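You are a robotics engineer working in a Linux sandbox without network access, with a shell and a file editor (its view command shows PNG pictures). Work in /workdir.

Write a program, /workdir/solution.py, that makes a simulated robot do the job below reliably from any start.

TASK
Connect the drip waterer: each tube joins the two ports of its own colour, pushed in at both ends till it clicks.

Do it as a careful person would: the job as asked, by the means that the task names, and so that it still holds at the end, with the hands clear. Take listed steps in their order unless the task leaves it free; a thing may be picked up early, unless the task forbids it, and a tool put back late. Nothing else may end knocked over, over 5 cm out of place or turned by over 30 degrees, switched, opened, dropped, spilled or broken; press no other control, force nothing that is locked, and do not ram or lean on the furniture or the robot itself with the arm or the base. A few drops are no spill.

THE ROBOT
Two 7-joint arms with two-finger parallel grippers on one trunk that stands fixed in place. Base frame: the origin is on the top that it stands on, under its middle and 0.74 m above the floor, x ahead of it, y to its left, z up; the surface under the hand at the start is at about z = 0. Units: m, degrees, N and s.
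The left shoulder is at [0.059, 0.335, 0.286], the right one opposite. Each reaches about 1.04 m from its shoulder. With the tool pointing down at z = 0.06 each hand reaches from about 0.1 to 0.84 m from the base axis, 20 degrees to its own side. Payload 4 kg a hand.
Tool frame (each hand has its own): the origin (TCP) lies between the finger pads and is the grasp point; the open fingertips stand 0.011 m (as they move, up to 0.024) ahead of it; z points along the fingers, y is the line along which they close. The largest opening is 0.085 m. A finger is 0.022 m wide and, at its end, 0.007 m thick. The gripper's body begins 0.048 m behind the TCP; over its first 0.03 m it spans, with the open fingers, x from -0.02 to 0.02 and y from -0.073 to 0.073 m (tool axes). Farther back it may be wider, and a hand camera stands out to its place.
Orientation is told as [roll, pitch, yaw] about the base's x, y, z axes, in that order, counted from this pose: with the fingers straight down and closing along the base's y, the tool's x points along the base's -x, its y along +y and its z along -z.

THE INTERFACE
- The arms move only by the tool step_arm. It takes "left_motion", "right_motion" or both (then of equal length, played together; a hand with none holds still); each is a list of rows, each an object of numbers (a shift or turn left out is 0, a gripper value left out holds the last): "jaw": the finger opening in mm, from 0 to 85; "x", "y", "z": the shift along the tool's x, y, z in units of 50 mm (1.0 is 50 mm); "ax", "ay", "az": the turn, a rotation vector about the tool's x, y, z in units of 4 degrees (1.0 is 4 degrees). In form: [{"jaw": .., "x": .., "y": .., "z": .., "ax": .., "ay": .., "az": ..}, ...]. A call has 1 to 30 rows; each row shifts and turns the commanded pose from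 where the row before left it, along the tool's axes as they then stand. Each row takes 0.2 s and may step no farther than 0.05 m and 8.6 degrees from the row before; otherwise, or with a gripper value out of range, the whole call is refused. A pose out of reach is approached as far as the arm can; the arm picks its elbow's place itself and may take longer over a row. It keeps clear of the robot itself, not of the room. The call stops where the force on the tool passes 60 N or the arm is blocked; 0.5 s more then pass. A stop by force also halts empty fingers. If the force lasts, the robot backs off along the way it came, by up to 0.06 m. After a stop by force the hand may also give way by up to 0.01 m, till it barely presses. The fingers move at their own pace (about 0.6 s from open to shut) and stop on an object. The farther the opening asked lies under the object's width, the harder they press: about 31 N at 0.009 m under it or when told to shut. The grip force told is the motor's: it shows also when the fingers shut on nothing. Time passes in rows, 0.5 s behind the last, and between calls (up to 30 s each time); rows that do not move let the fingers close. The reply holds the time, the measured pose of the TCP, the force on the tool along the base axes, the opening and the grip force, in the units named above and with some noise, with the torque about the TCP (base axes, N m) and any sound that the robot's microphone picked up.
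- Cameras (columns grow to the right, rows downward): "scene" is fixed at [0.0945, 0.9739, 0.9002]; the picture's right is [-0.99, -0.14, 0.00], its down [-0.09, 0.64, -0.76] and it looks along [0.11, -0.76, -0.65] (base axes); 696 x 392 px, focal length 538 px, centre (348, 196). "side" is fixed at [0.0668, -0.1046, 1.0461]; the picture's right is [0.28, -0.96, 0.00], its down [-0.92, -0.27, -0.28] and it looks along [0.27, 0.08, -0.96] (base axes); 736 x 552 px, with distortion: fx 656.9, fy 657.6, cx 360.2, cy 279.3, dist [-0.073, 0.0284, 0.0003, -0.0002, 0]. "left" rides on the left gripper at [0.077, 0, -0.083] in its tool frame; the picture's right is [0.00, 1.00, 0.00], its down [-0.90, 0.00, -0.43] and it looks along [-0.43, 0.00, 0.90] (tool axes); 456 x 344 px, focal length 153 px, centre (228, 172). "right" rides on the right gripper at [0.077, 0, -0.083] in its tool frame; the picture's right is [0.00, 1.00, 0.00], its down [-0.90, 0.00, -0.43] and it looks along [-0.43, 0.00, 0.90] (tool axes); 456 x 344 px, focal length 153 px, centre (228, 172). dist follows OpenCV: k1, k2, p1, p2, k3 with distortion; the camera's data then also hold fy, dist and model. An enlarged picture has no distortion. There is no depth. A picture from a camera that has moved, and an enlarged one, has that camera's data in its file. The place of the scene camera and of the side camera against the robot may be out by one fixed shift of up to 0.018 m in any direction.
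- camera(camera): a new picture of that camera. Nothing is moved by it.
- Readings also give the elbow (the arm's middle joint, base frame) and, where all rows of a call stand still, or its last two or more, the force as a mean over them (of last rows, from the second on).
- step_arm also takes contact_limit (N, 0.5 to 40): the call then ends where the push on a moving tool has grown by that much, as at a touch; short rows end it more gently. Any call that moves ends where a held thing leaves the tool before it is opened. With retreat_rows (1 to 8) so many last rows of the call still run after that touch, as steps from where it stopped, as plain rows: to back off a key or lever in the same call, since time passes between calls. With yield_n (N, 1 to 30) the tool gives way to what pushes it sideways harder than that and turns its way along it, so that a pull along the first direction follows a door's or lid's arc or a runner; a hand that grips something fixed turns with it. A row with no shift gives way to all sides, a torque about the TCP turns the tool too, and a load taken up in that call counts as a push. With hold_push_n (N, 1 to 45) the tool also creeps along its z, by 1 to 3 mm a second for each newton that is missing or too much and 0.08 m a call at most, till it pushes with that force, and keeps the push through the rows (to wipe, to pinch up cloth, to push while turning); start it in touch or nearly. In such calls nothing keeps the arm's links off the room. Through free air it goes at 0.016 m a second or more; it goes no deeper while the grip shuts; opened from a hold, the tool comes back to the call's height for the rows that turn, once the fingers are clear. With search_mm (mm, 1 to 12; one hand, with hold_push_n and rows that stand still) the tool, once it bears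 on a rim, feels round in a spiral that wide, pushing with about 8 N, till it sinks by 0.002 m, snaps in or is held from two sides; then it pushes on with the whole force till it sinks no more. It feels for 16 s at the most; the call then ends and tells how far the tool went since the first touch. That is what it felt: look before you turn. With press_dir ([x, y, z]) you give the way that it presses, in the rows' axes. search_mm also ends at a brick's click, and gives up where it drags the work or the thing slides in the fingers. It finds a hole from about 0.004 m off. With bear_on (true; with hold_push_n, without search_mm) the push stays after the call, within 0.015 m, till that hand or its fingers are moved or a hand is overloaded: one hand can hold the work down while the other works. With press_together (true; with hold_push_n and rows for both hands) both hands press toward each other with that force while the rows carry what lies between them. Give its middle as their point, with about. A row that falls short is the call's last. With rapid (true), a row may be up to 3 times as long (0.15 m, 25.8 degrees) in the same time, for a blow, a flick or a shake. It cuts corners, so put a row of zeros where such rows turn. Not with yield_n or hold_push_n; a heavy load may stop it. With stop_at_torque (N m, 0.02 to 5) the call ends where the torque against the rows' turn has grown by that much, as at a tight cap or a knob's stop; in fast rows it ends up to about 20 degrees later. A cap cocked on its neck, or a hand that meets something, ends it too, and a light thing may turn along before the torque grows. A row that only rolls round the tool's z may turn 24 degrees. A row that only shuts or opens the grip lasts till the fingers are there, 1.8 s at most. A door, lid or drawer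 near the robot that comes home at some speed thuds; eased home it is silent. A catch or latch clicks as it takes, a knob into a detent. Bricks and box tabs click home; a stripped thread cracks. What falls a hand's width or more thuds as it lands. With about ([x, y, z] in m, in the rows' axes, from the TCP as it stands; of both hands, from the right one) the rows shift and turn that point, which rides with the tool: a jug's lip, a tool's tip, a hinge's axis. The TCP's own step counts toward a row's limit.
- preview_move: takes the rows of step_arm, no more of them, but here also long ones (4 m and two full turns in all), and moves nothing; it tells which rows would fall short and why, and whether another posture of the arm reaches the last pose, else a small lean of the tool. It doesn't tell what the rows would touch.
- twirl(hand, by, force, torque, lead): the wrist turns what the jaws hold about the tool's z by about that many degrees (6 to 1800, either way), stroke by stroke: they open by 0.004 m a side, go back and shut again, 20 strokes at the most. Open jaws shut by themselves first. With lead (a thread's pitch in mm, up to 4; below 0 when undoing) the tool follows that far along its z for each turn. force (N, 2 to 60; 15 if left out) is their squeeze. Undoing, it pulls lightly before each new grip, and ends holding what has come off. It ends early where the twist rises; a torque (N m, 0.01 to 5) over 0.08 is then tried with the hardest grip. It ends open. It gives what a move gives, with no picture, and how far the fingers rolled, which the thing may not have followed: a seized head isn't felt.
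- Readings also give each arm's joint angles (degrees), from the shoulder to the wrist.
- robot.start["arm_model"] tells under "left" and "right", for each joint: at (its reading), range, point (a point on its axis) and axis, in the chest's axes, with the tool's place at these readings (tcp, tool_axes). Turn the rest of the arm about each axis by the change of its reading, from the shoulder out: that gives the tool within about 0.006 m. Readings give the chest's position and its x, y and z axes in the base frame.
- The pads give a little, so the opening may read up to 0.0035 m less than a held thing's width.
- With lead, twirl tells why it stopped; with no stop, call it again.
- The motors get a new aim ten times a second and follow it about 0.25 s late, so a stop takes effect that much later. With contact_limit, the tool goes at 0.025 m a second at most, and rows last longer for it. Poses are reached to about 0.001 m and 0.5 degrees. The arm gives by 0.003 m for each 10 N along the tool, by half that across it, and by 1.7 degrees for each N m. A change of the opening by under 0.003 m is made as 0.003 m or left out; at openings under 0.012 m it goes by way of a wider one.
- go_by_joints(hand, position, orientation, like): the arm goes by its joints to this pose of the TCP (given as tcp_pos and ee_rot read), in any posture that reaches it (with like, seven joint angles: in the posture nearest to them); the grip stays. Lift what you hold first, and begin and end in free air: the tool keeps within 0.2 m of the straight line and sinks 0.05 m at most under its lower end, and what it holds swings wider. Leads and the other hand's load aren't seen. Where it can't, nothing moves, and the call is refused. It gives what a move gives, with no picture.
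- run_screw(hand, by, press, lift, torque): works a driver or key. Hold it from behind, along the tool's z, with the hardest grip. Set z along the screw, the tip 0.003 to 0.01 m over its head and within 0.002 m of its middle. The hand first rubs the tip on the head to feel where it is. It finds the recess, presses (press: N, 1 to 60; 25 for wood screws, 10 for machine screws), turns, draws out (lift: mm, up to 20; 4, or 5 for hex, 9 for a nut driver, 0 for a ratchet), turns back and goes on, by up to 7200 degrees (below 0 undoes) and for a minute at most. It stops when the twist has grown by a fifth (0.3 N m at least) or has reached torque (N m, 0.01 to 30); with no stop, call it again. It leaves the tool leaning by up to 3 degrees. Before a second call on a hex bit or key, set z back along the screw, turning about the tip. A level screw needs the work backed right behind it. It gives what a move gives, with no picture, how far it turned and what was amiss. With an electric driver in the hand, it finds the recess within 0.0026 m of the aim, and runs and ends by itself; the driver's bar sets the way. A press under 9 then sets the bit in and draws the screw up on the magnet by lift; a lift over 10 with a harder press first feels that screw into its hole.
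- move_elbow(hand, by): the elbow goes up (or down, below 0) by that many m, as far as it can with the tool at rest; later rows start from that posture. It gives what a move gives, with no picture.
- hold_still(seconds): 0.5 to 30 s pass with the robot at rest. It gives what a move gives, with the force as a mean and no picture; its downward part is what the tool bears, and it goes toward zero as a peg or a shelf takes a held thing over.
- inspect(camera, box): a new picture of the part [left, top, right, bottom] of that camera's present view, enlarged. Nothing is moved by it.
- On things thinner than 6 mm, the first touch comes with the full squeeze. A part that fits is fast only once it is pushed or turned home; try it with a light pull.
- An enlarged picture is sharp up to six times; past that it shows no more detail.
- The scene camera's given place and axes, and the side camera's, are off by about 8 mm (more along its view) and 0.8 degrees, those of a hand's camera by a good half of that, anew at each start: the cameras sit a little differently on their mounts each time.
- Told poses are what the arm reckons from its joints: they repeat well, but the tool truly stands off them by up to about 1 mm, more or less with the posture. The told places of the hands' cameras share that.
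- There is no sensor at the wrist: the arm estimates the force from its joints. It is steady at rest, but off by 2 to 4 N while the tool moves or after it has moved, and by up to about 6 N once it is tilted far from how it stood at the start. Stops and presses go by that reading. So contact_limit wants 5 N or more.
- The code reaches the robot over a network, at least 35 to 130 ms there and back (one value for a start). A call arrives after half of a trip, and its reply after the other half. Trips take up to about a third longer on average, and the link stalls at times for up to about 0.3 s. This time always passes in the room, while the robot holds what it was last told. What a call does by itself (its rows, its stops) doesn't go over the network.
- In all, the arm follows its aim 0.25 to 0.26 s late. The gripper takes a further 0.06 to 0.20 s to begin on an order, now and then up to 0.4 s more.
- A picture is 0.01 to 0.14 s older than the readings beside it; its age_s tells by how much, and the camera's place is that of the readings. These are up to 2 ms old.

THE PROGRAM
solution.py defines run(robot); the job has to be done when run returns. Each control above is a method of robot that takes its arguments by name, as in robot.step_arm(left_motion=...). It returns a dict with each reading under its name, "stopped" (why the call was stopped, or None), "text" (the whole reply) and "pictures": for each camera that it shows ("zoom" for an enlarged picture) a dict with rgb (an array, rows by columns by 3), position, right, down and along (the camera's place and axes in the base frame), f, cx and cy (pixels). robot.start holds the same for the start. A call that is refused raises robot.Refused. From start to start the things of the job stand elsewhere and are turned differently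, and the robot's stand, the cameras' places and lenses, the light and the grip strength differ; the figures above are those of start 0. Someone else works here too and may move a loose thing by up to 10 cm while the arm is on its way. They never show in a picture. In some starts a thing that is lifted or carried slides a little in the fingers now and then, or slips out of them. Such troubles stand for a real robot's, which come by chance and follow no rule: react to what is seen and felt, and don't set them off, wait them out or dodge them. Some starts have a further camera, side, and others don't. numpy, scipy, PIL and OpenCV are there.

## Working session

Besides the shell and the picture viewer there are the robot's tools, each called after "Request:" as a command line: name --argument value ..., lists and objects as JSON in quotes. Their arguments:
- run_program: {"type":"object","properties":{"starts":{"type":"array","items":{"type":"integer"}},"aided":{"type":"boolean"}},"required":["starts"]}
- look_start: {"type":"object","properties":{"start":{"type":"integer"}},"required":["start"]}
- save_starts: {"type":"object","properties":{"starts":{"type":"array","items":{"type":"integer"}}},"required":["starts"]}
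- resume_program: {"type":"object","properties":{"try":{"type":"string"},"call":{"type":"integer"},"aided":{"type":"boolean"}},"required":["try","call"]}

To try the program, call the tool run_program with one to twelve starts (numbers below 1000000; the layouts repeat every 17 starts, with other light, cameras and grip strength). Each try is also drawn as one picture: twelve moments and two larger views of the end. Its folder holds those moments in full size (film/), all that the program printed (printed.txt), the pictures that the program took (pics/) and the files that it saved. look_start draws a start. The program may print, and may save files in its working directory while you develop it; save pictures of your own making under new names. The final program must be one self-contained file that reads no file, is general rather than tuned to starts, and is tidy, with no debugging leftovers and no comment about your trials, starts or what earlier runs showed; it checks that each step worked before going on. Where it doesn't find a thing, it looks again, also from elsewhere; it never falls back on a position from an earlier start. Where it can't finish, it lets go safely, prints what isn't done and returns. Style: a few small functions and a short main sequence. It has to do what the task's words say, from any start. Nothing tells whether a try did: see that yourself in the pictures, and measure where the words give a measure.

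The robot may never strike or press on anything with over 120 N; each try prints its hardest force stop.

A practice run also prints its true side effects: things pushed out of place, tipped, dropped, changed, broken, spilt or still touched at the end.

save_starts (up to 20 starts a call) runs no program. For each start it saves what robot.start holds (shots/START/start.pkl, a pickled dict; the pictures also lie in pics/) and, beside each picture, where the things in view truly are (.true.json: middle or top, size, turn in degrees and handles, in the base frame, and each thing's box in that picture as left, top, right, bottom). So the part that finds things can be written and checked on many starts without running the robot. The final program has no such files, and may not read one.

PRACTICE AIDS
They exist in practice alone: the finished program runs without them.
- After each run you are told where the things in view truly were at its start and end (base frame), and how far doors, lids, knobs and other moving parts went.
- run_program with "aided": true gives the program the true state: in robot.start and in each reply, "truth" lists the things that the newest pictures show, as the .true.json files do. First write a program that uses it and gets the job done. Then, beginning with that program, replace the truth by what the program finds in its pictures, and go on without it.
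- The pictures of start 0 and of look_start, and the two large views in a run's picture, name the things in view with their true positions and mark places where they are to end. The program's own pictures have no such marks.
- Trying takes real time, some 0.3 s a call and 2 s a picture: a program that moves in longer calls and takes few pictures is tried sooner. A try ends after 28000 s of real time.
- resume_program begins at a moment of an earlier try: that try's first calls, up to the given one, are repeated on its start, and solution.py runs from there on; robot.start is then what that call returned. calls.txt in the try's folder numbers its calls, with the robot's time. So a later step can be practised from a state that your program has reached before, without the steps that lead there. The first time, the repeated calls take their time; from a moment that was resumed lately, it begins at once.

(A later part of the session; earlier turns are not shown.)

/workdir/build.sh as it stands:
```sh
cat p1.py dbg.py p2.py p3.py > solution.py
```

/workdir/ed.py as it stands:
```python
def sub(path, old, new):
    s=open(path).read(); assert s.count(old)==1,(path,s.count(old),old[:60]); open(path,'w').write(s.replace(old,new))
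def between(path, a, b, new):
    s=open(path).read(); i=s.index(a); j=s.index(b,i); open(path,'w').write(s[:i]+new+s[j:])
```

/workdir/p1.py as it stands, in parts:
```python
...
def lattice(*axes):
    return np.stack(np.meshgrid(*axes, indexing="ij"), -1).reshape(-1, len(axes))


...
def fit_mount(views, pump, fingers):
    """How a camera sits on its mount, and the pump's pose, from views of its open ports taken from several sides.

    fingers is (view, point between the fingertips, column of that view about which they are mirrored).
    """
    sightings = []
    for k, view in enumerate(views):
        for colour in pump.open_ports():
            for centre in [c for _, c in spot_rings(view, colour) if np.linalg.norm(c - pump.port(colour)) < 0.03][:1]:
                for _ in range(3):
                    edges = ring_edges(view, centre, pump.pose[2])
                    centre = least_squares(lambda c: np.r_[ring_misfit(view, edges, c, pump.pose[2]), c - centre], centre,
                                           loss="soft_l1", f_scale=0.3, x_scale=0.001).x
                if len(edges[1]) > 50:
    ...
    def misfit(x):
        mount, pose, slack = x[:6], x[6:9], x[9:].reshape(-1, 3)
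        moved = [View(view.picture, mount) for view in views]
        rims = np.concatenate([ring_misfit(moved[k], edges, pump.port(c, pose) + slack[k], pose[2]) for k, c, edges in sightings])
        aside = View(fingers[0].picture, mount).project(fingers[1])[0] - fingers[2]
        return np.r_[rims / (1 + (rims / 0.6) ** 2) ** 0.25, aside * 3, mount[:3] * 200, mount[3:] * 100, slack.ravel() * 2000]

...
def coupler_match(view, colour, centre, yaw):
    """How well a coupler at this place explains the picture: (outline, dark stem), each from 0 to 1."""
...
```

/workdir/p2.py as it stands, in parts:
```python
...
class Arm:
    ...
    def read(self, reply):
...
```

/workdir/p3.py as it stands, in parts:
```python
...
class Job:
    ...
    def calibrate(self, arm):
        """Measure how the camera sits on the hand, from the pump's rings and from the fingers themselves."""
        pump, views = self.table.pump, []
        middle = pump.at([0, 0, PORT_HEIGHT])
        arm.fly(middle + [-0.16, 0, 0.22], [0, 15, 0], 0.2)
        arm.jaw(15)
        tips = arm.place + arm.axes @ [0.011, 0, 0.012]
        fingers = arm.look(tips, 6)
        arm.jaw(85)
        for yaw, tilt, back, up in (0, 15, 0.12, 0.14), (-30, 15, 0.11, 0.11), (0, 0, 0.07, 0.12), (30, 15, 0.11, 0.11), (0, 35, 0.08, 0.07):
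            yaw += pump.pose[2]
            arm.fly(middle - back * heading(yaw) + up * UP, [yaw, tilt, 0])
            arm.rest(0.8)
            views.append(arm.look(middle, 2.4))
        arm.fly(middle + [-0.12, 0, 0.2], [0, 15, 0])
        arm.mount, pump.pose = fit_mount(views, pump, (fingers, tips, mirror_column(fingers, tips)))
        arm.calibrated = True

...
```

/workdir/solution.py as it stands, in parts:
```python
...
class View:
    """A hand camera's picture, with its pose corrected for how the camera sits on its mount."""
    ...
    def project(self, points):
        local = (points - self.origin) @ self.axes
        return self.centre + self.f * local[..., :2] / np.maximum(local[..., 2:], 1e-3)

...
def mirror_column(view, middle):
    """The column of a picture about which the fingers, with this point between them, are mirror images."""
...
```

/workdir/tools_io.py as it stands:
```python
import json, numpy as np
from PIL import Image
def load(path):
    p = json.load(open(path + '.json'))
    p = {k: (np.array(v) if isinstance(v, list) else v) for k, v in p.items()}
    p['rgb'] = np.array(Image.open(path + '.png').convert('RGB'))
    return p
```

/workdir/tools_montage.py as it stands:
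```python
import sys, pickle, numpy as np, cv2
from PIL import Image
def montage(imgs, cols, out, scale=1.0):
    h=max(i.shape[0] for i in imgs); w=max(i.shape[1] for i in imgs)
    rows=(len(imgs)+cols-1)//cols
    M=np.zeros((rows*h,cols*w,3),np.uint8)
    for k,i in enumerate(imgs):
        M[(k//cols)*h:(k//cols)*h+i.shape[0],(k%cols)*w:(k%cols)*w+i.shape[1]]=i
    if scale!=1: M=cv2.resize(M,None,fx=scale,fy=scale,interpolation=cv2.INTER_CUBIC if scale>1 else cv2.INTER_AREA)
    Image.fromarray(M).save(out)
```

View /workdir/tmp/a1.png

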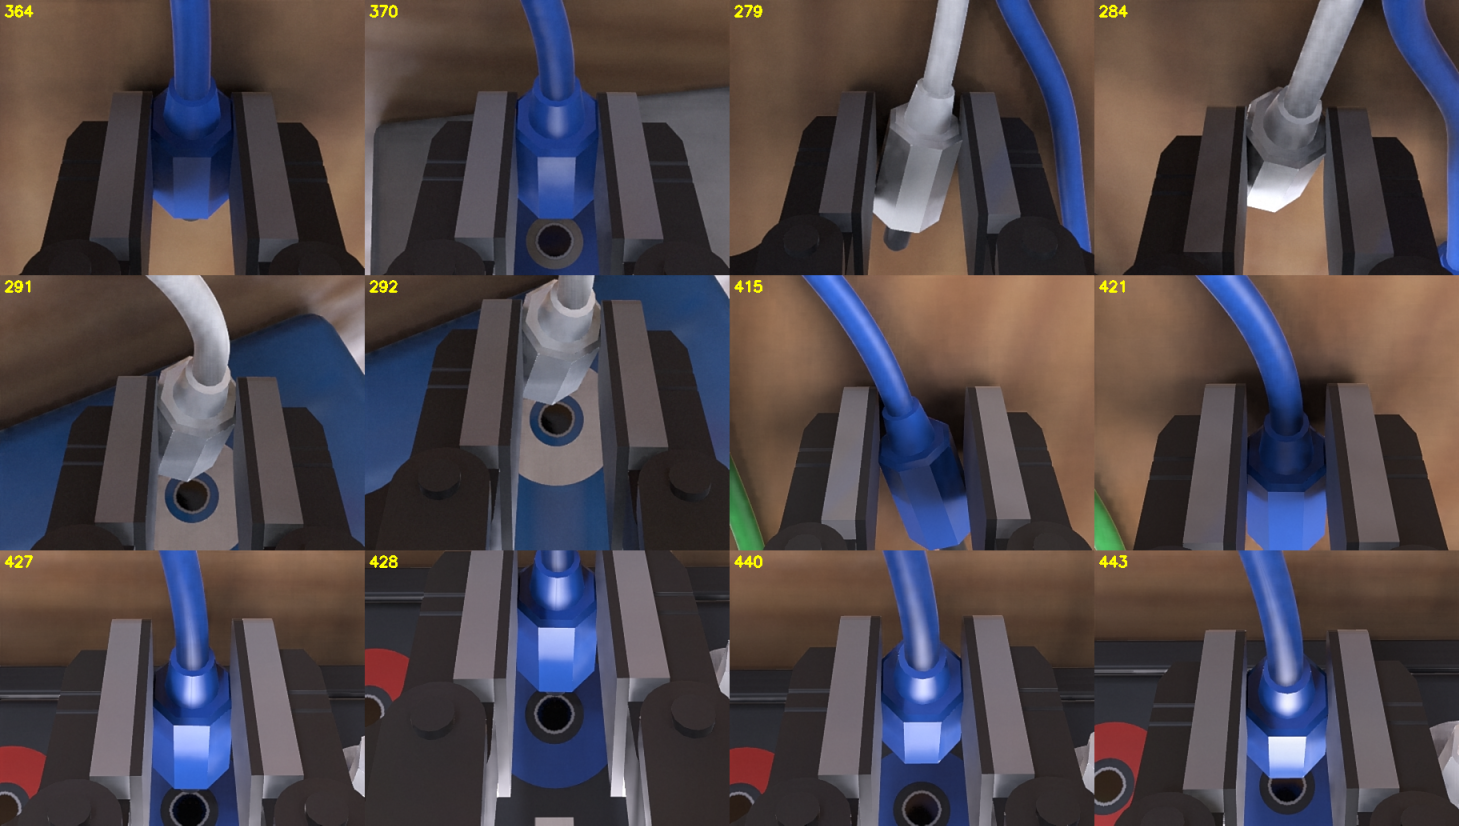

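View /workdir/tmp/a.png

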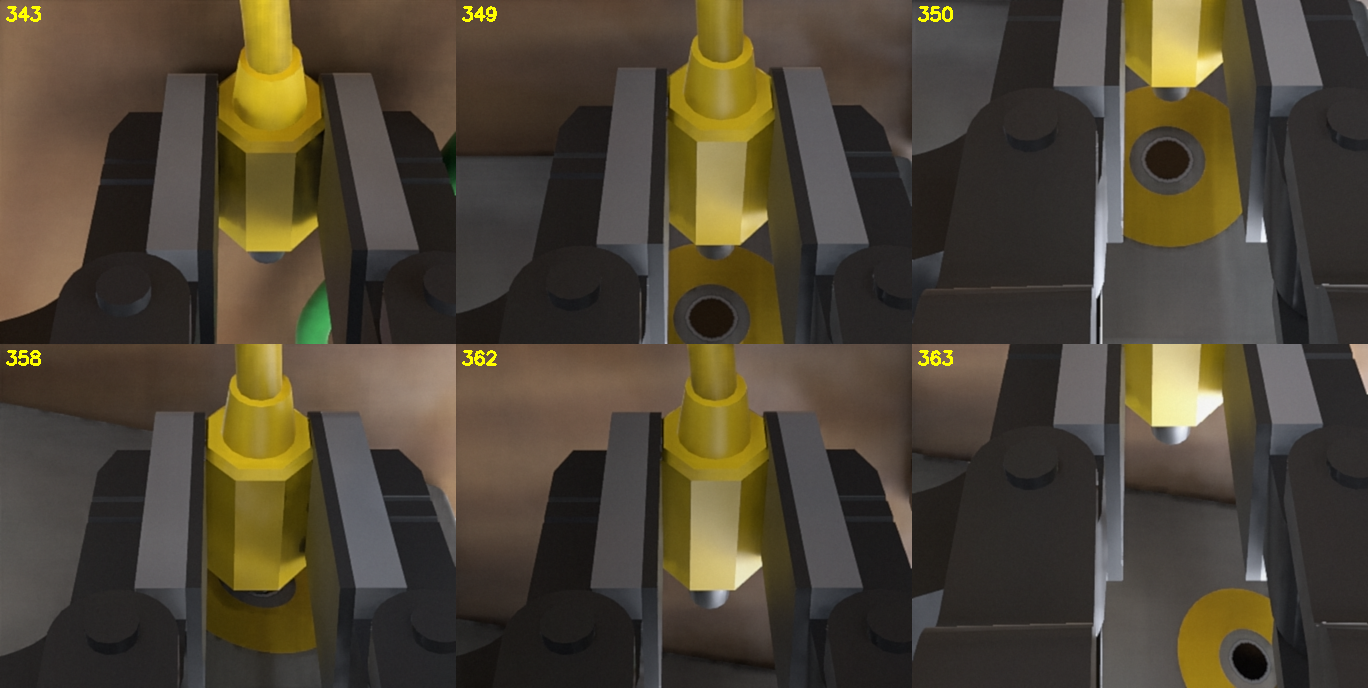

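```bash
cd /workdir && cat > t_push.py <<'E'
import re,glob,sys
import numpy as np
rows=[]
for f in sorted(sum([glob.glob(f'runs/{n}_*/printed.txt') for n in sys.argv[1:]],[])):
    for blk in re.split(r'\n(?=connect|shift)',open(f).read()):
        if not blk.startswith('connect') or 'pushed' not in blk: continue
        head=blk.split('\n')[0]
        st=re.search(r' to (pump|canister|left planter|right planter)',head)[1]
        pre=blk.split('pushed')[0]
        H=[(np.array(h.split(),float),float(m)) for h,m in re.findall(r'hold \[(.*?)\] (\S+)',pre)]
        P=re.findall(r'pushed \[(.*?)\] \[(.*?)\] (\S+)',blk)
        rows.append((f.split('/')[1],head.split()[1],st,'regrip' in head,H,[(np.array(p[0].split(),float),p[2]) for p in P]))
print(len(rows))
for st in 'pump','canister','left planter','right planter':
    a=np.array([r[5][0][0] for r in rows if r[2]==st and r[5][0][1]=='snap'])
    print(st,len(a),'along pct',np.percentile(a[:,0],[0,10,50,90,100]).round(1),'z',np.percentile(a[:,2],[0,10,50,90,100]).round(1))
for r in rows:
    h=r[4]; tot=sum(x[0] for x in h)
    if r[5][0][1]!='snap' or min(m for _,m in h)<0.62 or abs(h[0][0][0])>3 or r[5][0][0][0]>3:
        print(r[0],r[1],r[2],'RG' if r[3] else '',[m for _,m in h],'x0',h[0][0][0],'roll',h[-1][0][3],'pitch',round(tot[4],1),[(p[0].tolist(),p[1]) for p in r[5]][:2])
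E
python t_push.py 013 014 015 016 017 018
```

```text
294
pump 144 along pct [-1.8  0.2  1.1  1.9  5.4] z [-1.   0.3  0.7  1.3  2.9]
canister 29 along pct [-2.2 -0.7  0.5  1.8  4.3] z [-0.1  0.1  0.6  1.3  1.9]
left planter 57 along pct [-0.3  0.8  1.8  3.2  4.6] z [-0.7 -0.3  0.5  1.   1.8]
right planter 56 along pct [-1.   0.4  1.3  2.3  3.6] z [-0.5  0.   0.7  1.3  1.8]
013_start19 white pump  [0.53, 0.69] x0 0.3 roll 0.5 pitch 0.9 [([1.6, 0.1, 0.6], 'snap')]
013_start19 yellow right planter  [0.82, 0.85] x0 -0.3 roll 4.9 pitch 0.2 [([3.2, -0.3, 0.0], 'snap')]
013_start19 red pump  [0.55, 0.8] x0 0.6 roll 0.4 pitch -0.5 [([2.4, 0.3, 0.4], 'snap')]
013_start20 blue left planter  [0.8, 0.81] x0 -0.1 roll -14.1 pitch 0.1 [([-5.8, 0.3, 0.4], 'None')]
013_start21 blue pump  [0.78, 0.77] x0 -0.5 roll -8.8 pitch 0.3 [([3.9, 1.0, 0.7], 'snap')]
013_start22 red pump  [0.76, 0.78] x0 -0.4 roll 14.0 pitch -0.3 [([5.4, 0.4, 0.6], 'snap')]
013_start24 green right planter  [0.72, 0.73] x0 -0.1 roll -3.4 pitch 0.2 [([3.6, 0.1, 0.2], 'snap')]
013_start24 green pump  [0.74, 0.76] x0 -0.4 roll 13.1 pitch 0.0 [([-9.6, -0.5, 0.5], 'None')]
013_start33 red left planter  [0.78, 0.84] x0 0.4 roll -15.2 pitch -0.1 [([3.6, 0.4, -0.5], 'snap')]
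015_start37 red left planter  [0.71, 0.76] x0 -0.2 roll -3.2 pitch 0.1 [([3.4, 0.2, -0.3], 'snap')]
015_start40 white canister  [0.82, 0.6] x0 -0.1 roll 4.8 pitch 0.0 [([2.8, -1.0, 0.1], 'snap')]
015_start40 red left planter  [0.79, 0.82] x0 -0.7 roll -4.9 pitch 0.2 [([3.1, -0.0, -0.1], 'snap')]
015_start46 white pump  [0.72, 0.68] x0 0.2 roll -15.9 pitch 0.4 [([-2.5, 2.2, 0.2], 'None'), ([-1.0, 0.6, -2.0], 'None')]
015_start46 red left planter  [0.85, 0.86] x0 -0.4 roll 0.3 pitch -1.1 [([3.3, -0.4, 0.3], 'snap')]
015_start46 blue left planter  [0.82, 0.59] x0 0.1 roll -4.4 pitch -1.9 [([1.7, -0.4, 0.1], 'snap')]
015_start47 yellow right planter  [0.84, 0.59, 0.78, 0.87] x0 0.0 roll 0.3 pitch 0.2 [([1.2, 0.8, 0.6], 'snap')]
017_start53 blue pump  [0.71, 0.61] x0 2.2 roll -9.0 pitch 26.1 [([0.8, -0.5, 0.7], 'None'), ([1.4, -0.3, 2.2], 'None')]
017_start61 yellow pump RG [0.72, 0.76] x0 7.3 roll -1.9 pitch 1.7 [([-1.8, -0.3, 2.9], 'snap')]
018_start70 white canister RG [0.43, 0.53] x0 4.9 roll 8.7 pitch -3.5 [([-12.5, -1.4, -5.6], 'None'), ([-10.9, -0.9, -12.2], 'None')]
018_start72 white canister RG [0.51, 0.51] x0 1.2 roll 21.1 pitch 3.9 [([-6.9, -1.0, -2.2], 'None')]
018_start72 white canister  [0.67, 0.66] x0 -0.3 roll -3.5 pitch 1.4 [([4.3, 0.5, 0.0], 'snap')]
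018_start72 blue pump RG [0.52, 0.76] x0 6.7 roll 0.8 pitch 1.7 [([-5.7, 1.2, 3.5], 'None'), ([-3.3, -4.5, 4.1], 'None')]
018_start72 red left planter  [0.77, 0.76] x0 -0.5 roll -3.3 pitch 0.3 [([3.8, -0.1, -0.7], 'snap')]
018_start75 green right planter  [0.51, 0.76, 0.79] x0 -0.0 roll 1.7 pitch -0.4 [([2.7, 0.5, 0.1], 'snap')]
018_start75 white pump  [0.78, 0.61] x0 -0.3 roll -1.1 pitch -3.0 [([1.4, -0.0, 0.7], 'snap')]
018_start75 yellow right planter  [0.5, 0.52] x0 0.7 roll -9.8 pitch -6.2 [([-1.9, -0.7, 2.4], 'None'), ([51.0, 15.7, 5.1], 'None')]
018_start75 yellow right planter  [0.4, 0.85] x0 -0.4 roll 1.2 pitch 1.2 [([0.8, 0.1, 0.7], 'snap')]
018_start75 blue left planter  [0.9, 0.84] x0 0.1 roll 0.0 pitch 0.2 [([3.8, 0.1, 0.1], 'snap')]
018_start75 blue pump  [0.51, 0.77, 0.83] x0 -0.2 roll 0.3 pitch -3.4 [([2.3, 0.9, 0.5], 'snap')]
018_start75 red pump  [0.48, 0.55] x0 0.0 roll -11.7 pitch -1.3 [([2.7, -1.2, 0.3], 'snap')]
018_start78 yellow pump RG [0.73, 0.85] x0 6.7 roll -1.5 pitch -7.9 [([2.0, -0.7, 0.0], 'snap')]
018_start84 red left planter  [0.75, 0.77] x0 0.0 roll -5.3 pitch -0.6 [([4.6, -0.1, -0.6], 'snap')]
```

```bash
cd /workdir && ls *.py | tr '\n' ' '; cat t_hold*.py | head -60; grep mount runs/018_start75/printed.txt; cat runs/018_start75/pics/349_zoom.json
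```

```text
core.py core2.py dbg.py ed.py lib0.py main_t.py mont.py p1.py p2.py p3.py solution.py t_16.py t_a.py t_cal.py t_col.py t_cont.py t_corner.py t_crowd.py t_dim.py t_hold.py t_hold2.py t_hop.py t_lay.py t_leaf.py t_map.py t_open.py t_pano.py t_pics.py t_pl.py t_plan.py t_push.py t_reach.py t_relay.py t_rim.py t_ring.py t_state.py t_sur.py t_svc.py t_top.py tools_geo.py tools_io.py tools_kin.py tools_montage.py tools_run.py import sys,re,glob,time
exec(open('solution.py').read())
from tools_io import load
def facet_edges():
    a=np.radians(np.arange(-157.5,180,45))
    rear,shoulder,front=[np.c_[np.full(8,x),r*1.082*np.sin(a),r*1.082*np.cos(a)] for x,r in ((-0.012,R0),(-X1,0.0075),(X2,0.0075))]
    pairs=[(rear[k],rear[k+1]) for k in (2,3,4)]+[(shoulder[k],shoulder[k+1]) for k in (0,2,3,4,6)]+[(front[k],front[k+1]) for k in (2,3,4)]+[(shoulder[k],front[k]) for k in (2,3,4,5)]
    return np.array(pairs)
R0,X1,X2=0.0065,0.011,0.011
def outline_score(view,image,centres,turns,E,gap):
    ends=view.project(centres[:,None,None]+np.einsum('nij,ekj->neki',turns,E))
    along=ends[:,:,1]-ends[:,:,0]
    across=along[...,::-1]*[1,-1]/np.linalg.norm(along,axis=-1,keepdims=True)*gap
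    px=ends[:,:,:1]+along[:,:,None]*np.linspace(0.1,0.9,7)[:,None]
    def at(p):
        p=(p-0.5).astype(np.float32); sh=p.shape
        return cv2.remap(image,p.reshape(sh[0],-1,2),None,cv2.INTER_LINEAR).reshape(*sh[:-1],3)
    step=(at(px+across[:,:,None])-at(px-across[:,:,None]))
    return np.tanh(np.linalg.norm(step,axis=-1)/30).mean(2)
def sight(view,centre,axes,E):
    ray=(centre-view.origin)/np.linalg.norm(centre-view.origin)
    moves=np.array([np.cross(ray,axes[:,1]),ray,axes[:,1]])/1000
    def pose(x): return centre+x[:,:3]@moves, axes@Rotation.from_euler('xyz',x[:,3:],degrees=True).as_matrix()
    def score(x,image,gap): return outline_score(view,image,*pose(x),E,gap).mean(1)
    rgb=view.rgb.astype(np.float32)
    coarse=cv2.GaussianBlur(rgb,(0,0),1.5); fine=cv2.GaussianBlur(rgb,(0,0),1.0)
    X=lattice(np.arange(-8,8.1,0.4),[-4,0,4],[0],np.arange(-20,21,8),np.arange(-27,28,3),[0])
    s=score(X,coarse,3)
    best=None
    for x in X[np.argsort(-s)[:3]]:
        for im,g in ((coarse,3),(fine,1.2)):
            r=minimize(lambda x:-score(x[None],im,g)[0],x,method='Nelder-Mead',options={'initial_simplex':np.vstack([x,x+np.diag([.3,1.5,.3,4,2,1])]),'xatol':0.1,'fatol':1e-4}); x=r.x
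        if best is None or r.fun<best.fun: best=r
    c,t=pose(best.x[None]); return c[0],t[0],-best.fun,best.x
def cases(run):
    txt=open(run+'/printed.txt').read()
    mounts=[np.array(m.split()[:6],float) for m in re.findall(r'mount \[(.*?)\]',txt)]
    for f in sorted(glob.glob(run+'/pics/*_zoom.json')):
        p=load(f[:-5])
        if p['f']<900: continue
        cam=np.column_stack([p['right'],p['down'],p['along']]); loc=np.array([[0,1,0],[-0.903,0,-0.43],[-0.43,0,0.903]]).T
        axes=Rotation.from_matrix(cam@loc.T).as_matrix(); place=p['position']-axes@[0.077,0,-0.083]
        if place[2]>0.1: continue
        yield f,p,axes,place,mounts
if __name__=='__main__':
  tiles=[]; E=facet_edges()
  for run in sys.argv[1:]:
    txt=open(run+'/printed.txt').read()
    hands=[re.search(r' (left|right) \[',l[l.index(' to ')+8:]).group(1) for l in txt.split('\n') if l.startswith('connect')]; k=-1
    for f,p,axes,place,mounts in cases(run):
        if place[2]<0.04: k+=1; n=0
        else: n+=1
        if n>1: continue
        v=View(p,mounts[0 if hands[k]=='left' else 1])
        y=axes[:,1]; x=np.cross(y,UP); x/=np.linalg.norm(x); C=np.column_stack([x,y,np.cross(x,y)])
        c0=place+axes[:,2]*0.019+0.002*x
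        t0=time.time(); c,t,s,xx=sight(v,c0,C,E)
        print(f[-13:-10],n,hands[k][0],'z %.1f'%(c[2]*1000),'hold',np.round(axes.T@(c-place)*1000,1),'spin/pitch/yaw',np.round(xx[3:],1),'s %.2f'%s,'%.1fs'%(time.time()-t0))
        im=p['rgb'].copy()
        for a,b in v.project(c+E@t.T)-0.5: cv2.line(im,tuple((a*16).astype(int).tolist()),tuple((b*16).astype(int).tolist()),(255,0,255),1,cv2.LINE_AA,4)
   mount [ 0.0035 -0.0011  0.0067  0.0004  0.0016  0.0035  0.4807 -0.0549  0.2085] 25 0.0004344563092510182
   mount [-0.0016  0.002   0.002   0.0044 -0.0084  0.0043  0.4787 -0.0521  0.0043] 25 0.0008858468198605783
{"position": [0.4184, -0.1977, 0.1189], "right": [0.0969, 0.9953, 0.0005], "down": [0.7821, -0.0764, 0.6185], "along": [0.6157, -0.0596, -0.7858], "f": 918.9, "cx": 222.0, "cy": -23.0, "age_s": 0.036}
```

```bash
cd /workdir && grep -h mount runs/01[5678]_*/printed.txt | awk '{gsub(/\[|\]/," "); print $8,$9,$10}' | paste - - | awk '{printf "%.1f %.1f %.2f | ", ($1-$4)*1000,($2-$5)*1000,$3-$6}'; echo; python - <<'E'
import re,glob,numpy as np
for f in sorted(glob.glob('runs/01[5678]_*/printed.txt')):
    out={'left':[],'right':[]}; M={'left':[],'right':[]}
    for blk in re.split(r'\n(?=connect|shift)',open(f).read()):
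        if not blk.startswith('connect'): continue
        hand=re.search(r' (left|right) \[[^\]]*\]( regrip)?$',blk.split('\n')[0])[1]
        H=[(np.array(h.split(),float),float(m)) for h,m in re.findall(r'hold \[(.*?)\] (\S+)',blk)]
        if H: out[hand].append(sum(h[0][2] for h in H)); M[hand]+= [m for _,m in H]
    print(f.split('/')[1],*[f"{k}: side {np.median(v):.1f} match {np.median(M[k]):.2f}" for k,v in out.items() if v])
E
```

```text
1.0 0.0 -0.02 | -0.3 -0.1 0.04 | -1.3 -0.7 -0.08 | -0.9 -0.5 -0.23 | -0.5 0.0 -0.04 | 0.5 -0.3 -0.10 | -0.1 0.2 -0.15 | 0.9 0.4 0.02 | 1.7 -2.7 -0.55 | -1.0 0.4 0.07 | -0.2 0.0 0.01 | -0.2 -0.9 -0.01 | 0.7 -0.3 -0.19 | 0.4 -0.2 0.06 | 1.4 0.3 -0.02 | 1.6 0.3 -0.05 | 1.0 -0.1 -0.00 | 0.0 -0.5 -0.09 | -0.4 0.9 0.06 | -1.2 -0.1 -0.04 | 2.0 -2.8 0.20 | -0.3 0.1 -0.08 | 1.5 -0.7 0.03 | 0.5 0.3 0.13 | 
015_start34 left: side 0.0 match 0.80 right: side -0.3 match 0.80
015_start36 left: side -0.3 match 0.81 right: side -0.2 match 0.79
015_start37 left: side 0.1 match 0.79 right: side 0.2 match 0.82
015_start40 left: side -0.3 match 0.80 right: side -0.3 match 0.80
015_start41 left: side 0.1 match 0.78 right: side 0.2 match 0.81
015_start43 left: side 0.1 match 0.79 right: side 0.1 match 0.80
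015_start44 left: side -0.2 match 0.81 right: side 0.2 match 0.81
015_start45 left: side -0.1 match 0.80 right: side -0.1 match 0.80
015_start46 left: side -0.2 match 0.83 right: side -0.3 match 0.79
015_start47 left: side 0.0 match 0.81 right: side -0.3 match 0.81
015_start48 left: side -0.4 match 0.82 right: side 0.1 match 0.79
015_start49 left: side -0.3 match 0.83 right: side -0.1 match 0.80
016_start36
017_start53 left: side 0.0 match 0.80 right: side -0.6 match 0.72
017_start56 left: side 0.1 match 0.85 right: side 0.0 match 0.79
017_start58 left: side -0.1 match 0.79 right: side -0.2 match 0.82
017_start61 left: side -0.2 match 0.78 right: side -0.1 match 0.81
017_start63 left: side 0.0 match 0.82 right: side 0.0 match 0.81
017_start67 left: side 1.0 match 0.75 right: side 0.4 match 0.82
018_start70 left: side -0.1 match 0.77 right: side 0.1 match 0.83
018_start72 left: side -0.2 match 0.78 right: side -0.1 match 0.79
018_start75 left: side -0.1 match 0.81 right: side 3.1 match 0.61
018_start78 left: side 0.5 match 0.81 right: side -0.1 match 0.82
018_start80 left: side -0.2 match 0.79 right: side 0.9 match 0.81
018_start84 left: side 0.0 match 0.79 right: side 0.4 match 0.82
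```

```bash
cd /workdir && cat > t_mirror.py <<'E'
import sys,glob
exec(open('solution.py').read())
from tools_io import load
from tools_montage import montage
def finger_views(run):
    out=[]
    for f in sorted(glob.glob(run+'/pics/*_zoom.json'),key=lambda f:int(f.split('/')[-1].split('_')[0])):
        import json
        j=json.load(open(f))
        if j['f']>900 and 0.29<j['position'][2]<0.4:
            p=load(f[:-5])
            cam=np.column_stack([p['right'],p['down'],p['along']]); loc=np.array([[0,1,0],[-0.903,0,-0.43],[-0.43,0,0.903]]).T
            axes=Rotation.from_matrix(cam@loc.T).as_matrix(); place=p['position']-axes@[0.077,0,-0.083]
            out.append((f,p,place+axes@[0.011,0,0.012]))
    return out
if __name__=='__main__':
    L=[]
    for run in sys.argv[1:]:
        for f,p,tips in finger_views('runs/'+run):
            v=View(p,np.zeros(6)); c=mirror_column(v,tips); col,row=v.project(tips)
            im=p['rgb'].copy(); cv2.line(im,(int(c),0),(int(c),343),(255,0,255),1); cv2.rectangle(im,(int(col)-110,int(row)-20),(int(col)+110,int(row)+70),(0,255,0),1)
            cv2.putText(im,run[4:],(5,20),0,0.6,(255,255,0),2); L.append(im); print(run,f[-13:],c,col,row)
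    montage(L,3,'tmp/a.png',1.0)
E
python t_mirror.py 018_start75 017_start67 018_start80
```

```text
018_start75 016_zoom.json 202 227.99999716118433 172.85962335216558
018_start75 058_zoom.json 246 228.00000161273454 172.85962335216539
017_start67 016_zoom.json 240 227.9999991846847 172.85962335216217
017_start67 090_zoom.json 222 228.00000256000695 172.85962335216612
018_start80 016_zoom.json 210 227.9999989894815 172.85962335216553
018_start80 107_zoom.json 287 227.99999897584615 172.85962335216576
```

View /workdir/tmp/a.png

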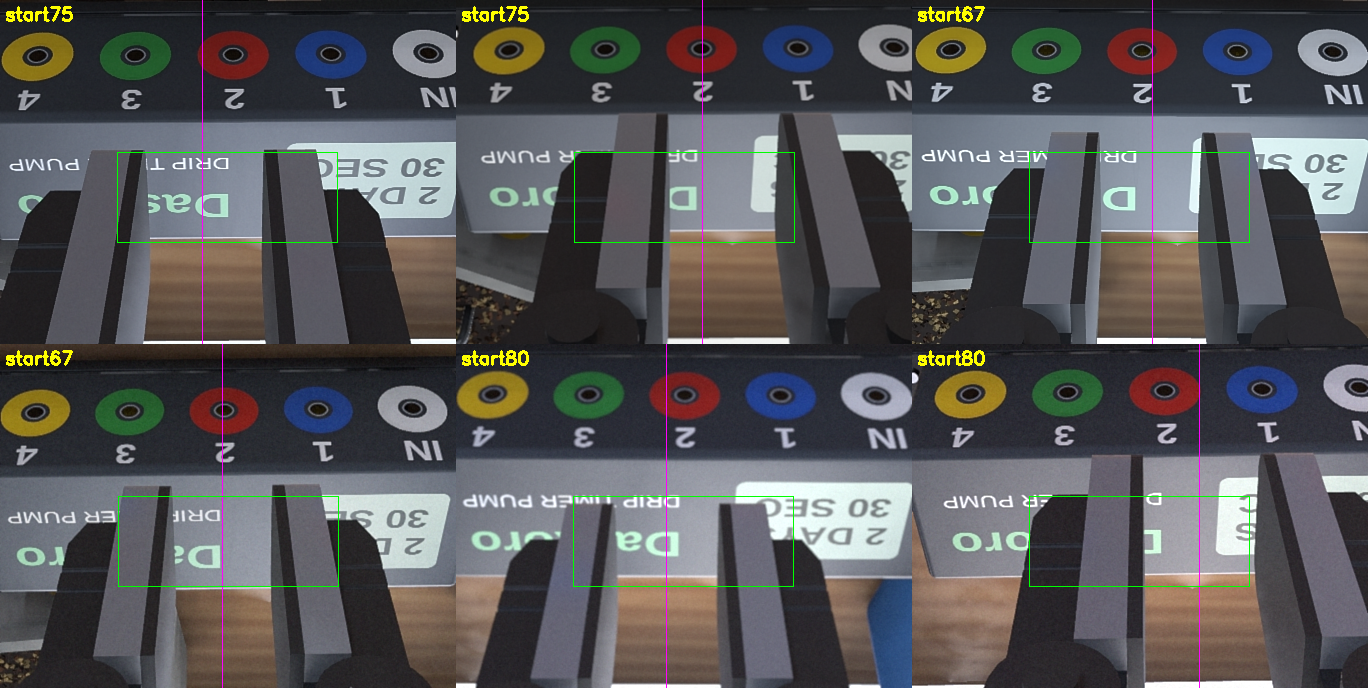

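```bash
cd /workdir && cat > tmp/e1.py <<'E'
from ed import *
between('p1.py','def mirror_column(view, middle):','def coupler_match(','''def mirror_column(view, middle):
    """The column of a picture at which the fingers, with this point between them, are mirrored in a line that may slant."""
    column, row = np.round(view.project(middle)).astype(int)
    grey = cv2.GaussianBlur(view.rgb.astype(np.float32).mean(2), (0, 0), 1.2)
    slope, rows = np.clip(np.gradient(grey, axis=1), -4, 4), np.arange(row - 20, min(row + 120, len(grey)))

    def likeness(line):
        middles = np.round(line[0] + line[1] * (rows - row)).astype(int)[:, None]
        left, right = (slope[rows[:, None], np.clip(middles + side * np.arange(45, 110), 0, slope.shape[1] - 1)] for side in (-1, 1))
        return -(left * right).sum()

    return max(lattice(column + np.arange(-90, 91), np.arange(-0.2, 0.201, 0.02)), key=likeness)[0]


''')
E
cat ed.py; cp solution.py tmp/sol_old.py; python tmp/e1.py 2>&1 || PYTHONPATH=. python tmp/e1.py; sh build.sh; grep -n -A3 'key=likeness' p1.py
cat > tmp/t2.py <<'E'
import sys,glob,time
sys.path.insert(0,'.')
from t_mirror import *
old={}; exec(open('tmp/sol_old.py').read(),old)
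D=[];L=[]
for run in sorted(glob.glob('runs/01[2-8]_*')):
    for f,p,tips in finger_views(run)[:2]:
        v=View(p,np.zeros(6)); t=time.time(); c=mirror_column(v,tips); t=time.time()-t; o=old['mirror_column'](v,tips); D.append(c-o)
        if abs(c-o)>2:
            im=p['rgb'].copy(); cv2.line(im,(int(o),0),(int(o),343),(255,0,255),1); cv2.line(im,(int(c),150),(int(c),195),(0,255,0),1); cv2.putText(im,run[5:],(5,20),0,0.6,(255,255,0),2); L.append(im)
print(len(D),np.unique(D,return_counts=True),t)
montage(L,3,'tmp/a.png',1.0)
E
python tmp/t2.py
```

```text
def sub(path, old, new):
    s=open(path).read(); assert s.count(old)==1,(path,s.count(old),old[:60]); open(path,'w').write(s.replace(old,new))
def between(path, a, b, new):
    s=open(path).read(); i=s.index(a); j=s.index(b,i); open(path,'w').write(s[:i]+new+s[j:])
321:    return max(lattice(column + np.arange(-90, 91), np.arange(-0.2, 0.201, 0.02)), key=likeness)[0]
322-
323-
324-def coupler_match(view, colour, centre, yaw):
60 (array([-4., -3., -2., -1.,  0.,  1.,  2., 11., 27.]), array([ 1,  3, 10, 20, 15,  7,  1,  2,  1])) 0.47470664978027344
```

View /workdir/tmp/a.png

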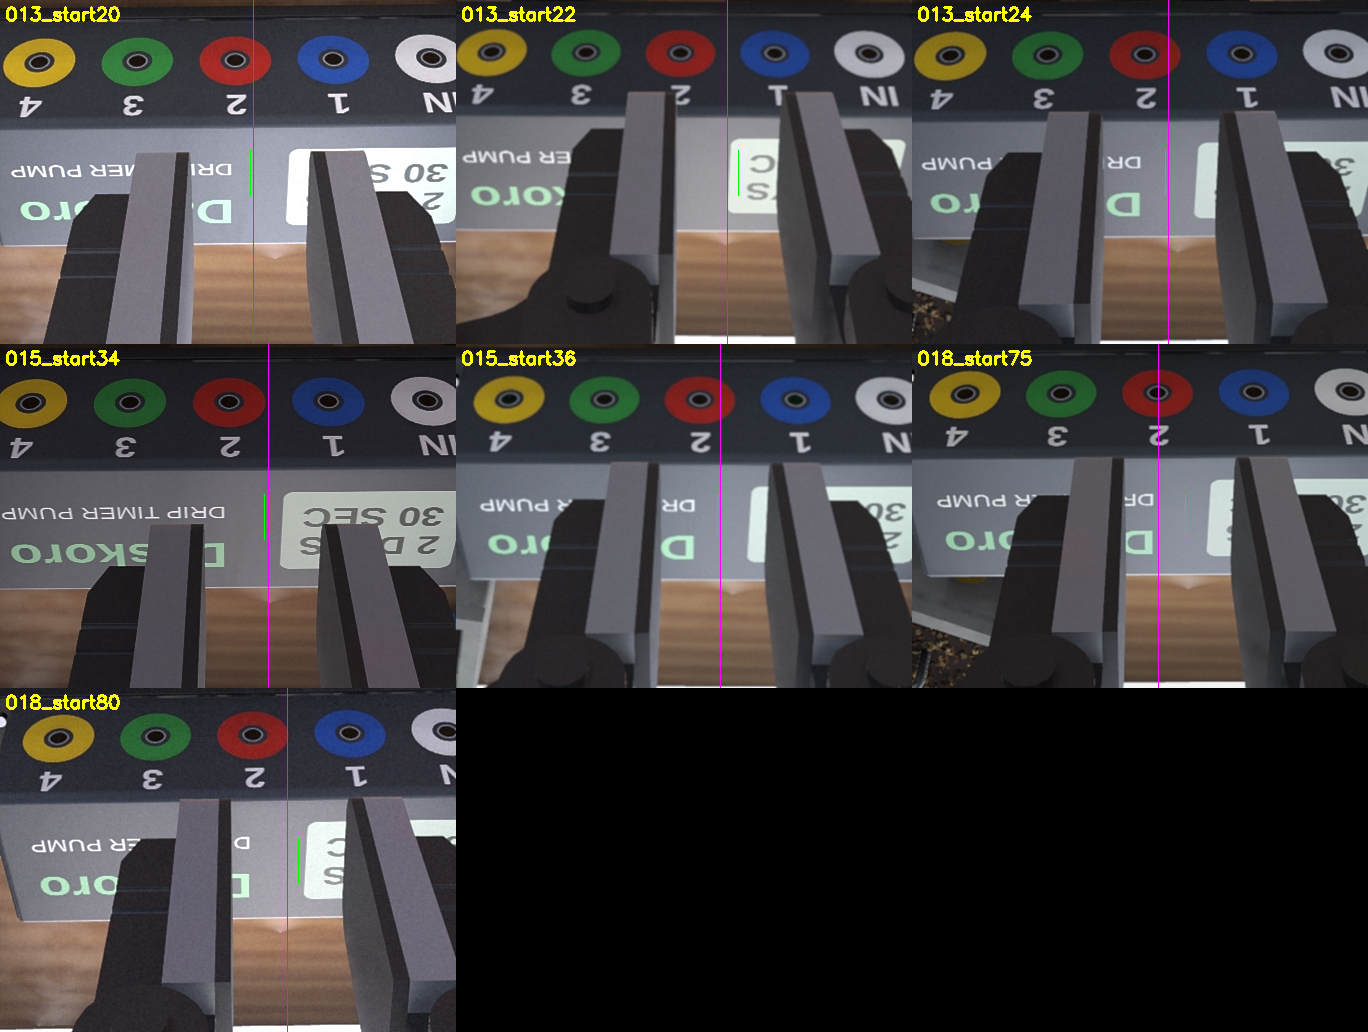

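```bash
cd /workdir && cat > tmp/e1.py <<'E'
from ed import *
between('p1.py','def mirror_column(view, middle):','def coupler_match(','''def mirror_line(view, middle):
    """The line of a picture in which the fingers, with this point between them, are mirror images: (column at the top, slant)."""
    column, row = np.round(view.project(middle)).astype(int)
    grey = cv2.GaussianBlur(view.rgb.astype(np.float32).mean(2), (0, 0), 1.2)
    slope, rows = np.clip(np.gradient(grey, axis=1), -4, 4), np.arange(row - 20, min(row + 120, len(grey)))[:, None]

    def likeness(line):
        middles = (line[0] + line[1] * rows).astype(int)
        left, right = (slope[rows, np.clip(middles + side * np.arange(45, 110), 0, slope.shape[1] - 1)] for side in (-1, 1))
        return -(left * right).sum()

    lines = lattice(column + np.arange(-90, 91), np.arange(-0.2, 0.201, 0.02))
    return max(((through - slant * row, slant) for through, slant in lines), key=likeness)


''')
sub('p1.py','''    fingers is (view, point between the fingertips, column of that view about which they are mirrored).
    """
    sightings = []''','''    fingers is a view of the hand's own fingers, with the point between their tips.
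    """
    sightings, (top, slant) = [], mirror_line(*fingers)''')
sub('p1.py','''        aside = View(fingers[0].picture, mount).project(fingers[1])[0] - fingers[2]''','''        aside = View(fingers[0].picture, mount).project(fingers[1]) @ [1, -slant] - top''')
sub('p3.py','''fit_mount(views, pump, (fingers, tips, mirror_column(fingers, tips)))''','''fit_mount(views, pump, (fingers, tips))''')
E
PYTHONPATH=. python tmp/e1.py; sh build.sh
grep -h -B1 -A4 caged runs/01[78]_*/printed.txt | grep -v 'socket\|pushed\|^--' | cut -c1-100
for r in 018_start70 017_start61 018_start78; do grep -n 'jaw.: 18' runs/$r/calls.txt | head -3; done; sed -n 100,104p runs/018_start70/calls.txt
```

```text
connect green [ 0.34 -0.2 ] to pump left [78. 16.  0.] regrip
   caged 6.1 -0.5 -6 0.81
   grip 0.0147 [-0.1 -0.  -0.1] [ 0.5 -1.3 -0.6]
   hold [ 2.8  2.9 -0.2 -2.6  1.1] 0.76
   hold [-0.4  1.   0.1 -2.9 -0.7] 0.82
connect blue [ 0.32 -0.08] to pump right [-72.  16.   0.] regrip
   caged 2.9 0.7 5 0.86
   grip 0.0147 [-0.1  0.3  0.2] [ 1.7  0.6 -0.8]
   hold [0.3 0.6 0.7 2.9 0.4] 0.83
   hold [ 0.3  0.8 -0.5  1.8 -0.5] 0.83
connect white [0.36 0.16] to canister left [70. 28.  0.] regrip
   caged 7.6 -1.0 -11 0.74
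   grip 0.0157 [-0.   0.1 -1. ] [ 1.  -2.1  1.1]
   hold [ 4.9 -0.2  0.9  4.  -3.8] 0.43
   hold [-0.7  1.  -0.3  8.7  0.3] 0.53
     > stopped in row 1 (left hand): the force on the tool changed by as much as was asked; the comm
   caged 2.9 -0.3 6 0.83
   down [ 0.1384 -3.1443  2.9451] [-0.4 -2.8  7.3]
Setback: the fingers met something on their way down
   no plan for white [0.3205 0.2062] 90 canister left crowded None
   no plan for white [0.3205 0.2062] 90 canister right crowded None
connect white [0.36 0.2 ] to canister left [90. 28. -8.] regrip
   caged 4.5 -0.4 -11 0.76
   grip 0.0151 [-0.3 -0.1  0.8] [1.3 0.4 2.2]
   hold [ 1.2 -0.2 -0.6 22.7  3.5] 0.51
   hold [-1.8  0.6  0.8 21.1  0.4] 0.51
connect blue [ 0.36 -0.08] to pump right [-80.  16.   0.] regrip
   caged 1.2 -0.6 19 0.61
   grip 0.0149 [ 0.  -0.4 -0. ] [-0.9 -1.5 -0.2]
   hold [ 6.7  2.4  0.1 -1.4  4. ] 0.52
   hold [ 0.5  4.8 -0.4  0.8 -2.3] 0.76
connect yellow [ 0.4  -0.14] to pump left [97. 16.  0.] regrip
   caged 4.7 1.0 148 0.73
   grip 0.0147 [ 0.4 -0.1 -0.5] [2.  0.3 0.9]
   hold [ 6.7  3.   1.4 -0.3 -7.3] 0.73
   hold [-0.4  0.6 -1.1 -1.5 -0.6] 0.85
connect red [0.32 0.3 ] to left planter left [91. 16.  0.] regrip
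   caged 5.3 0.9 -12 0.78
   grip 0.0147 [-0.  -0.2  0.3] [ 1.2  0.8 -0.1]
   hold [ 2.   1.6  1.3 -0.5  1.2] 0.78
   hold [ 0.   1.1 -0.7 -1.7 -0.7] 0.82
connect yellow [ 0.32 -0.1 ] to pump left [119.  16.   0.] regrip
   caged 12.6 -4.3 -29 0.74
Setback: the coupler has got away from between the fingers
connect yellow [ 0.3105 -0.0798] to pump left [93. 16.  0.]
   close [-1.3385 -0.2487] -1.0 0.96
   grip 0.0148 [ 0.3  0.2 -0.5] [-2.6  0.9  0.6]
connect red [0.32 0.3 ] to left planter left [90. 16.  8.] regrip
   caged 4.9 -0.9 -12 0.76
   grip 0.0151 [-0.1  0.4  0.6] [-2.6  2.8  0.7]
   hold [ 2.3  2.9 -1.  -7.4 -0.3] 0.69
   hold [ 0.9  1.1  0.6 -7.1 -0.7] 0.82
connect yellow [ 0.4  -0.08] to pump left [77. 16.  0.] regrip
   caged 4.4 1.5 0 0.79
   grip 0.0148 [0.1 0.1 0.1] [ 0.1  2.1 -2.5]
   hold [ 1.   0.8 -1.  -1.   0.4] 0.87
   hold [0.1 0.8 1.  0.1 0. ] 0.82
100 158.0 s go_by_joints
101 159.1 s step_arm
102 161.4 s go_by_joints
103 162.6 s hold_still
104 162.7 s inspect
```

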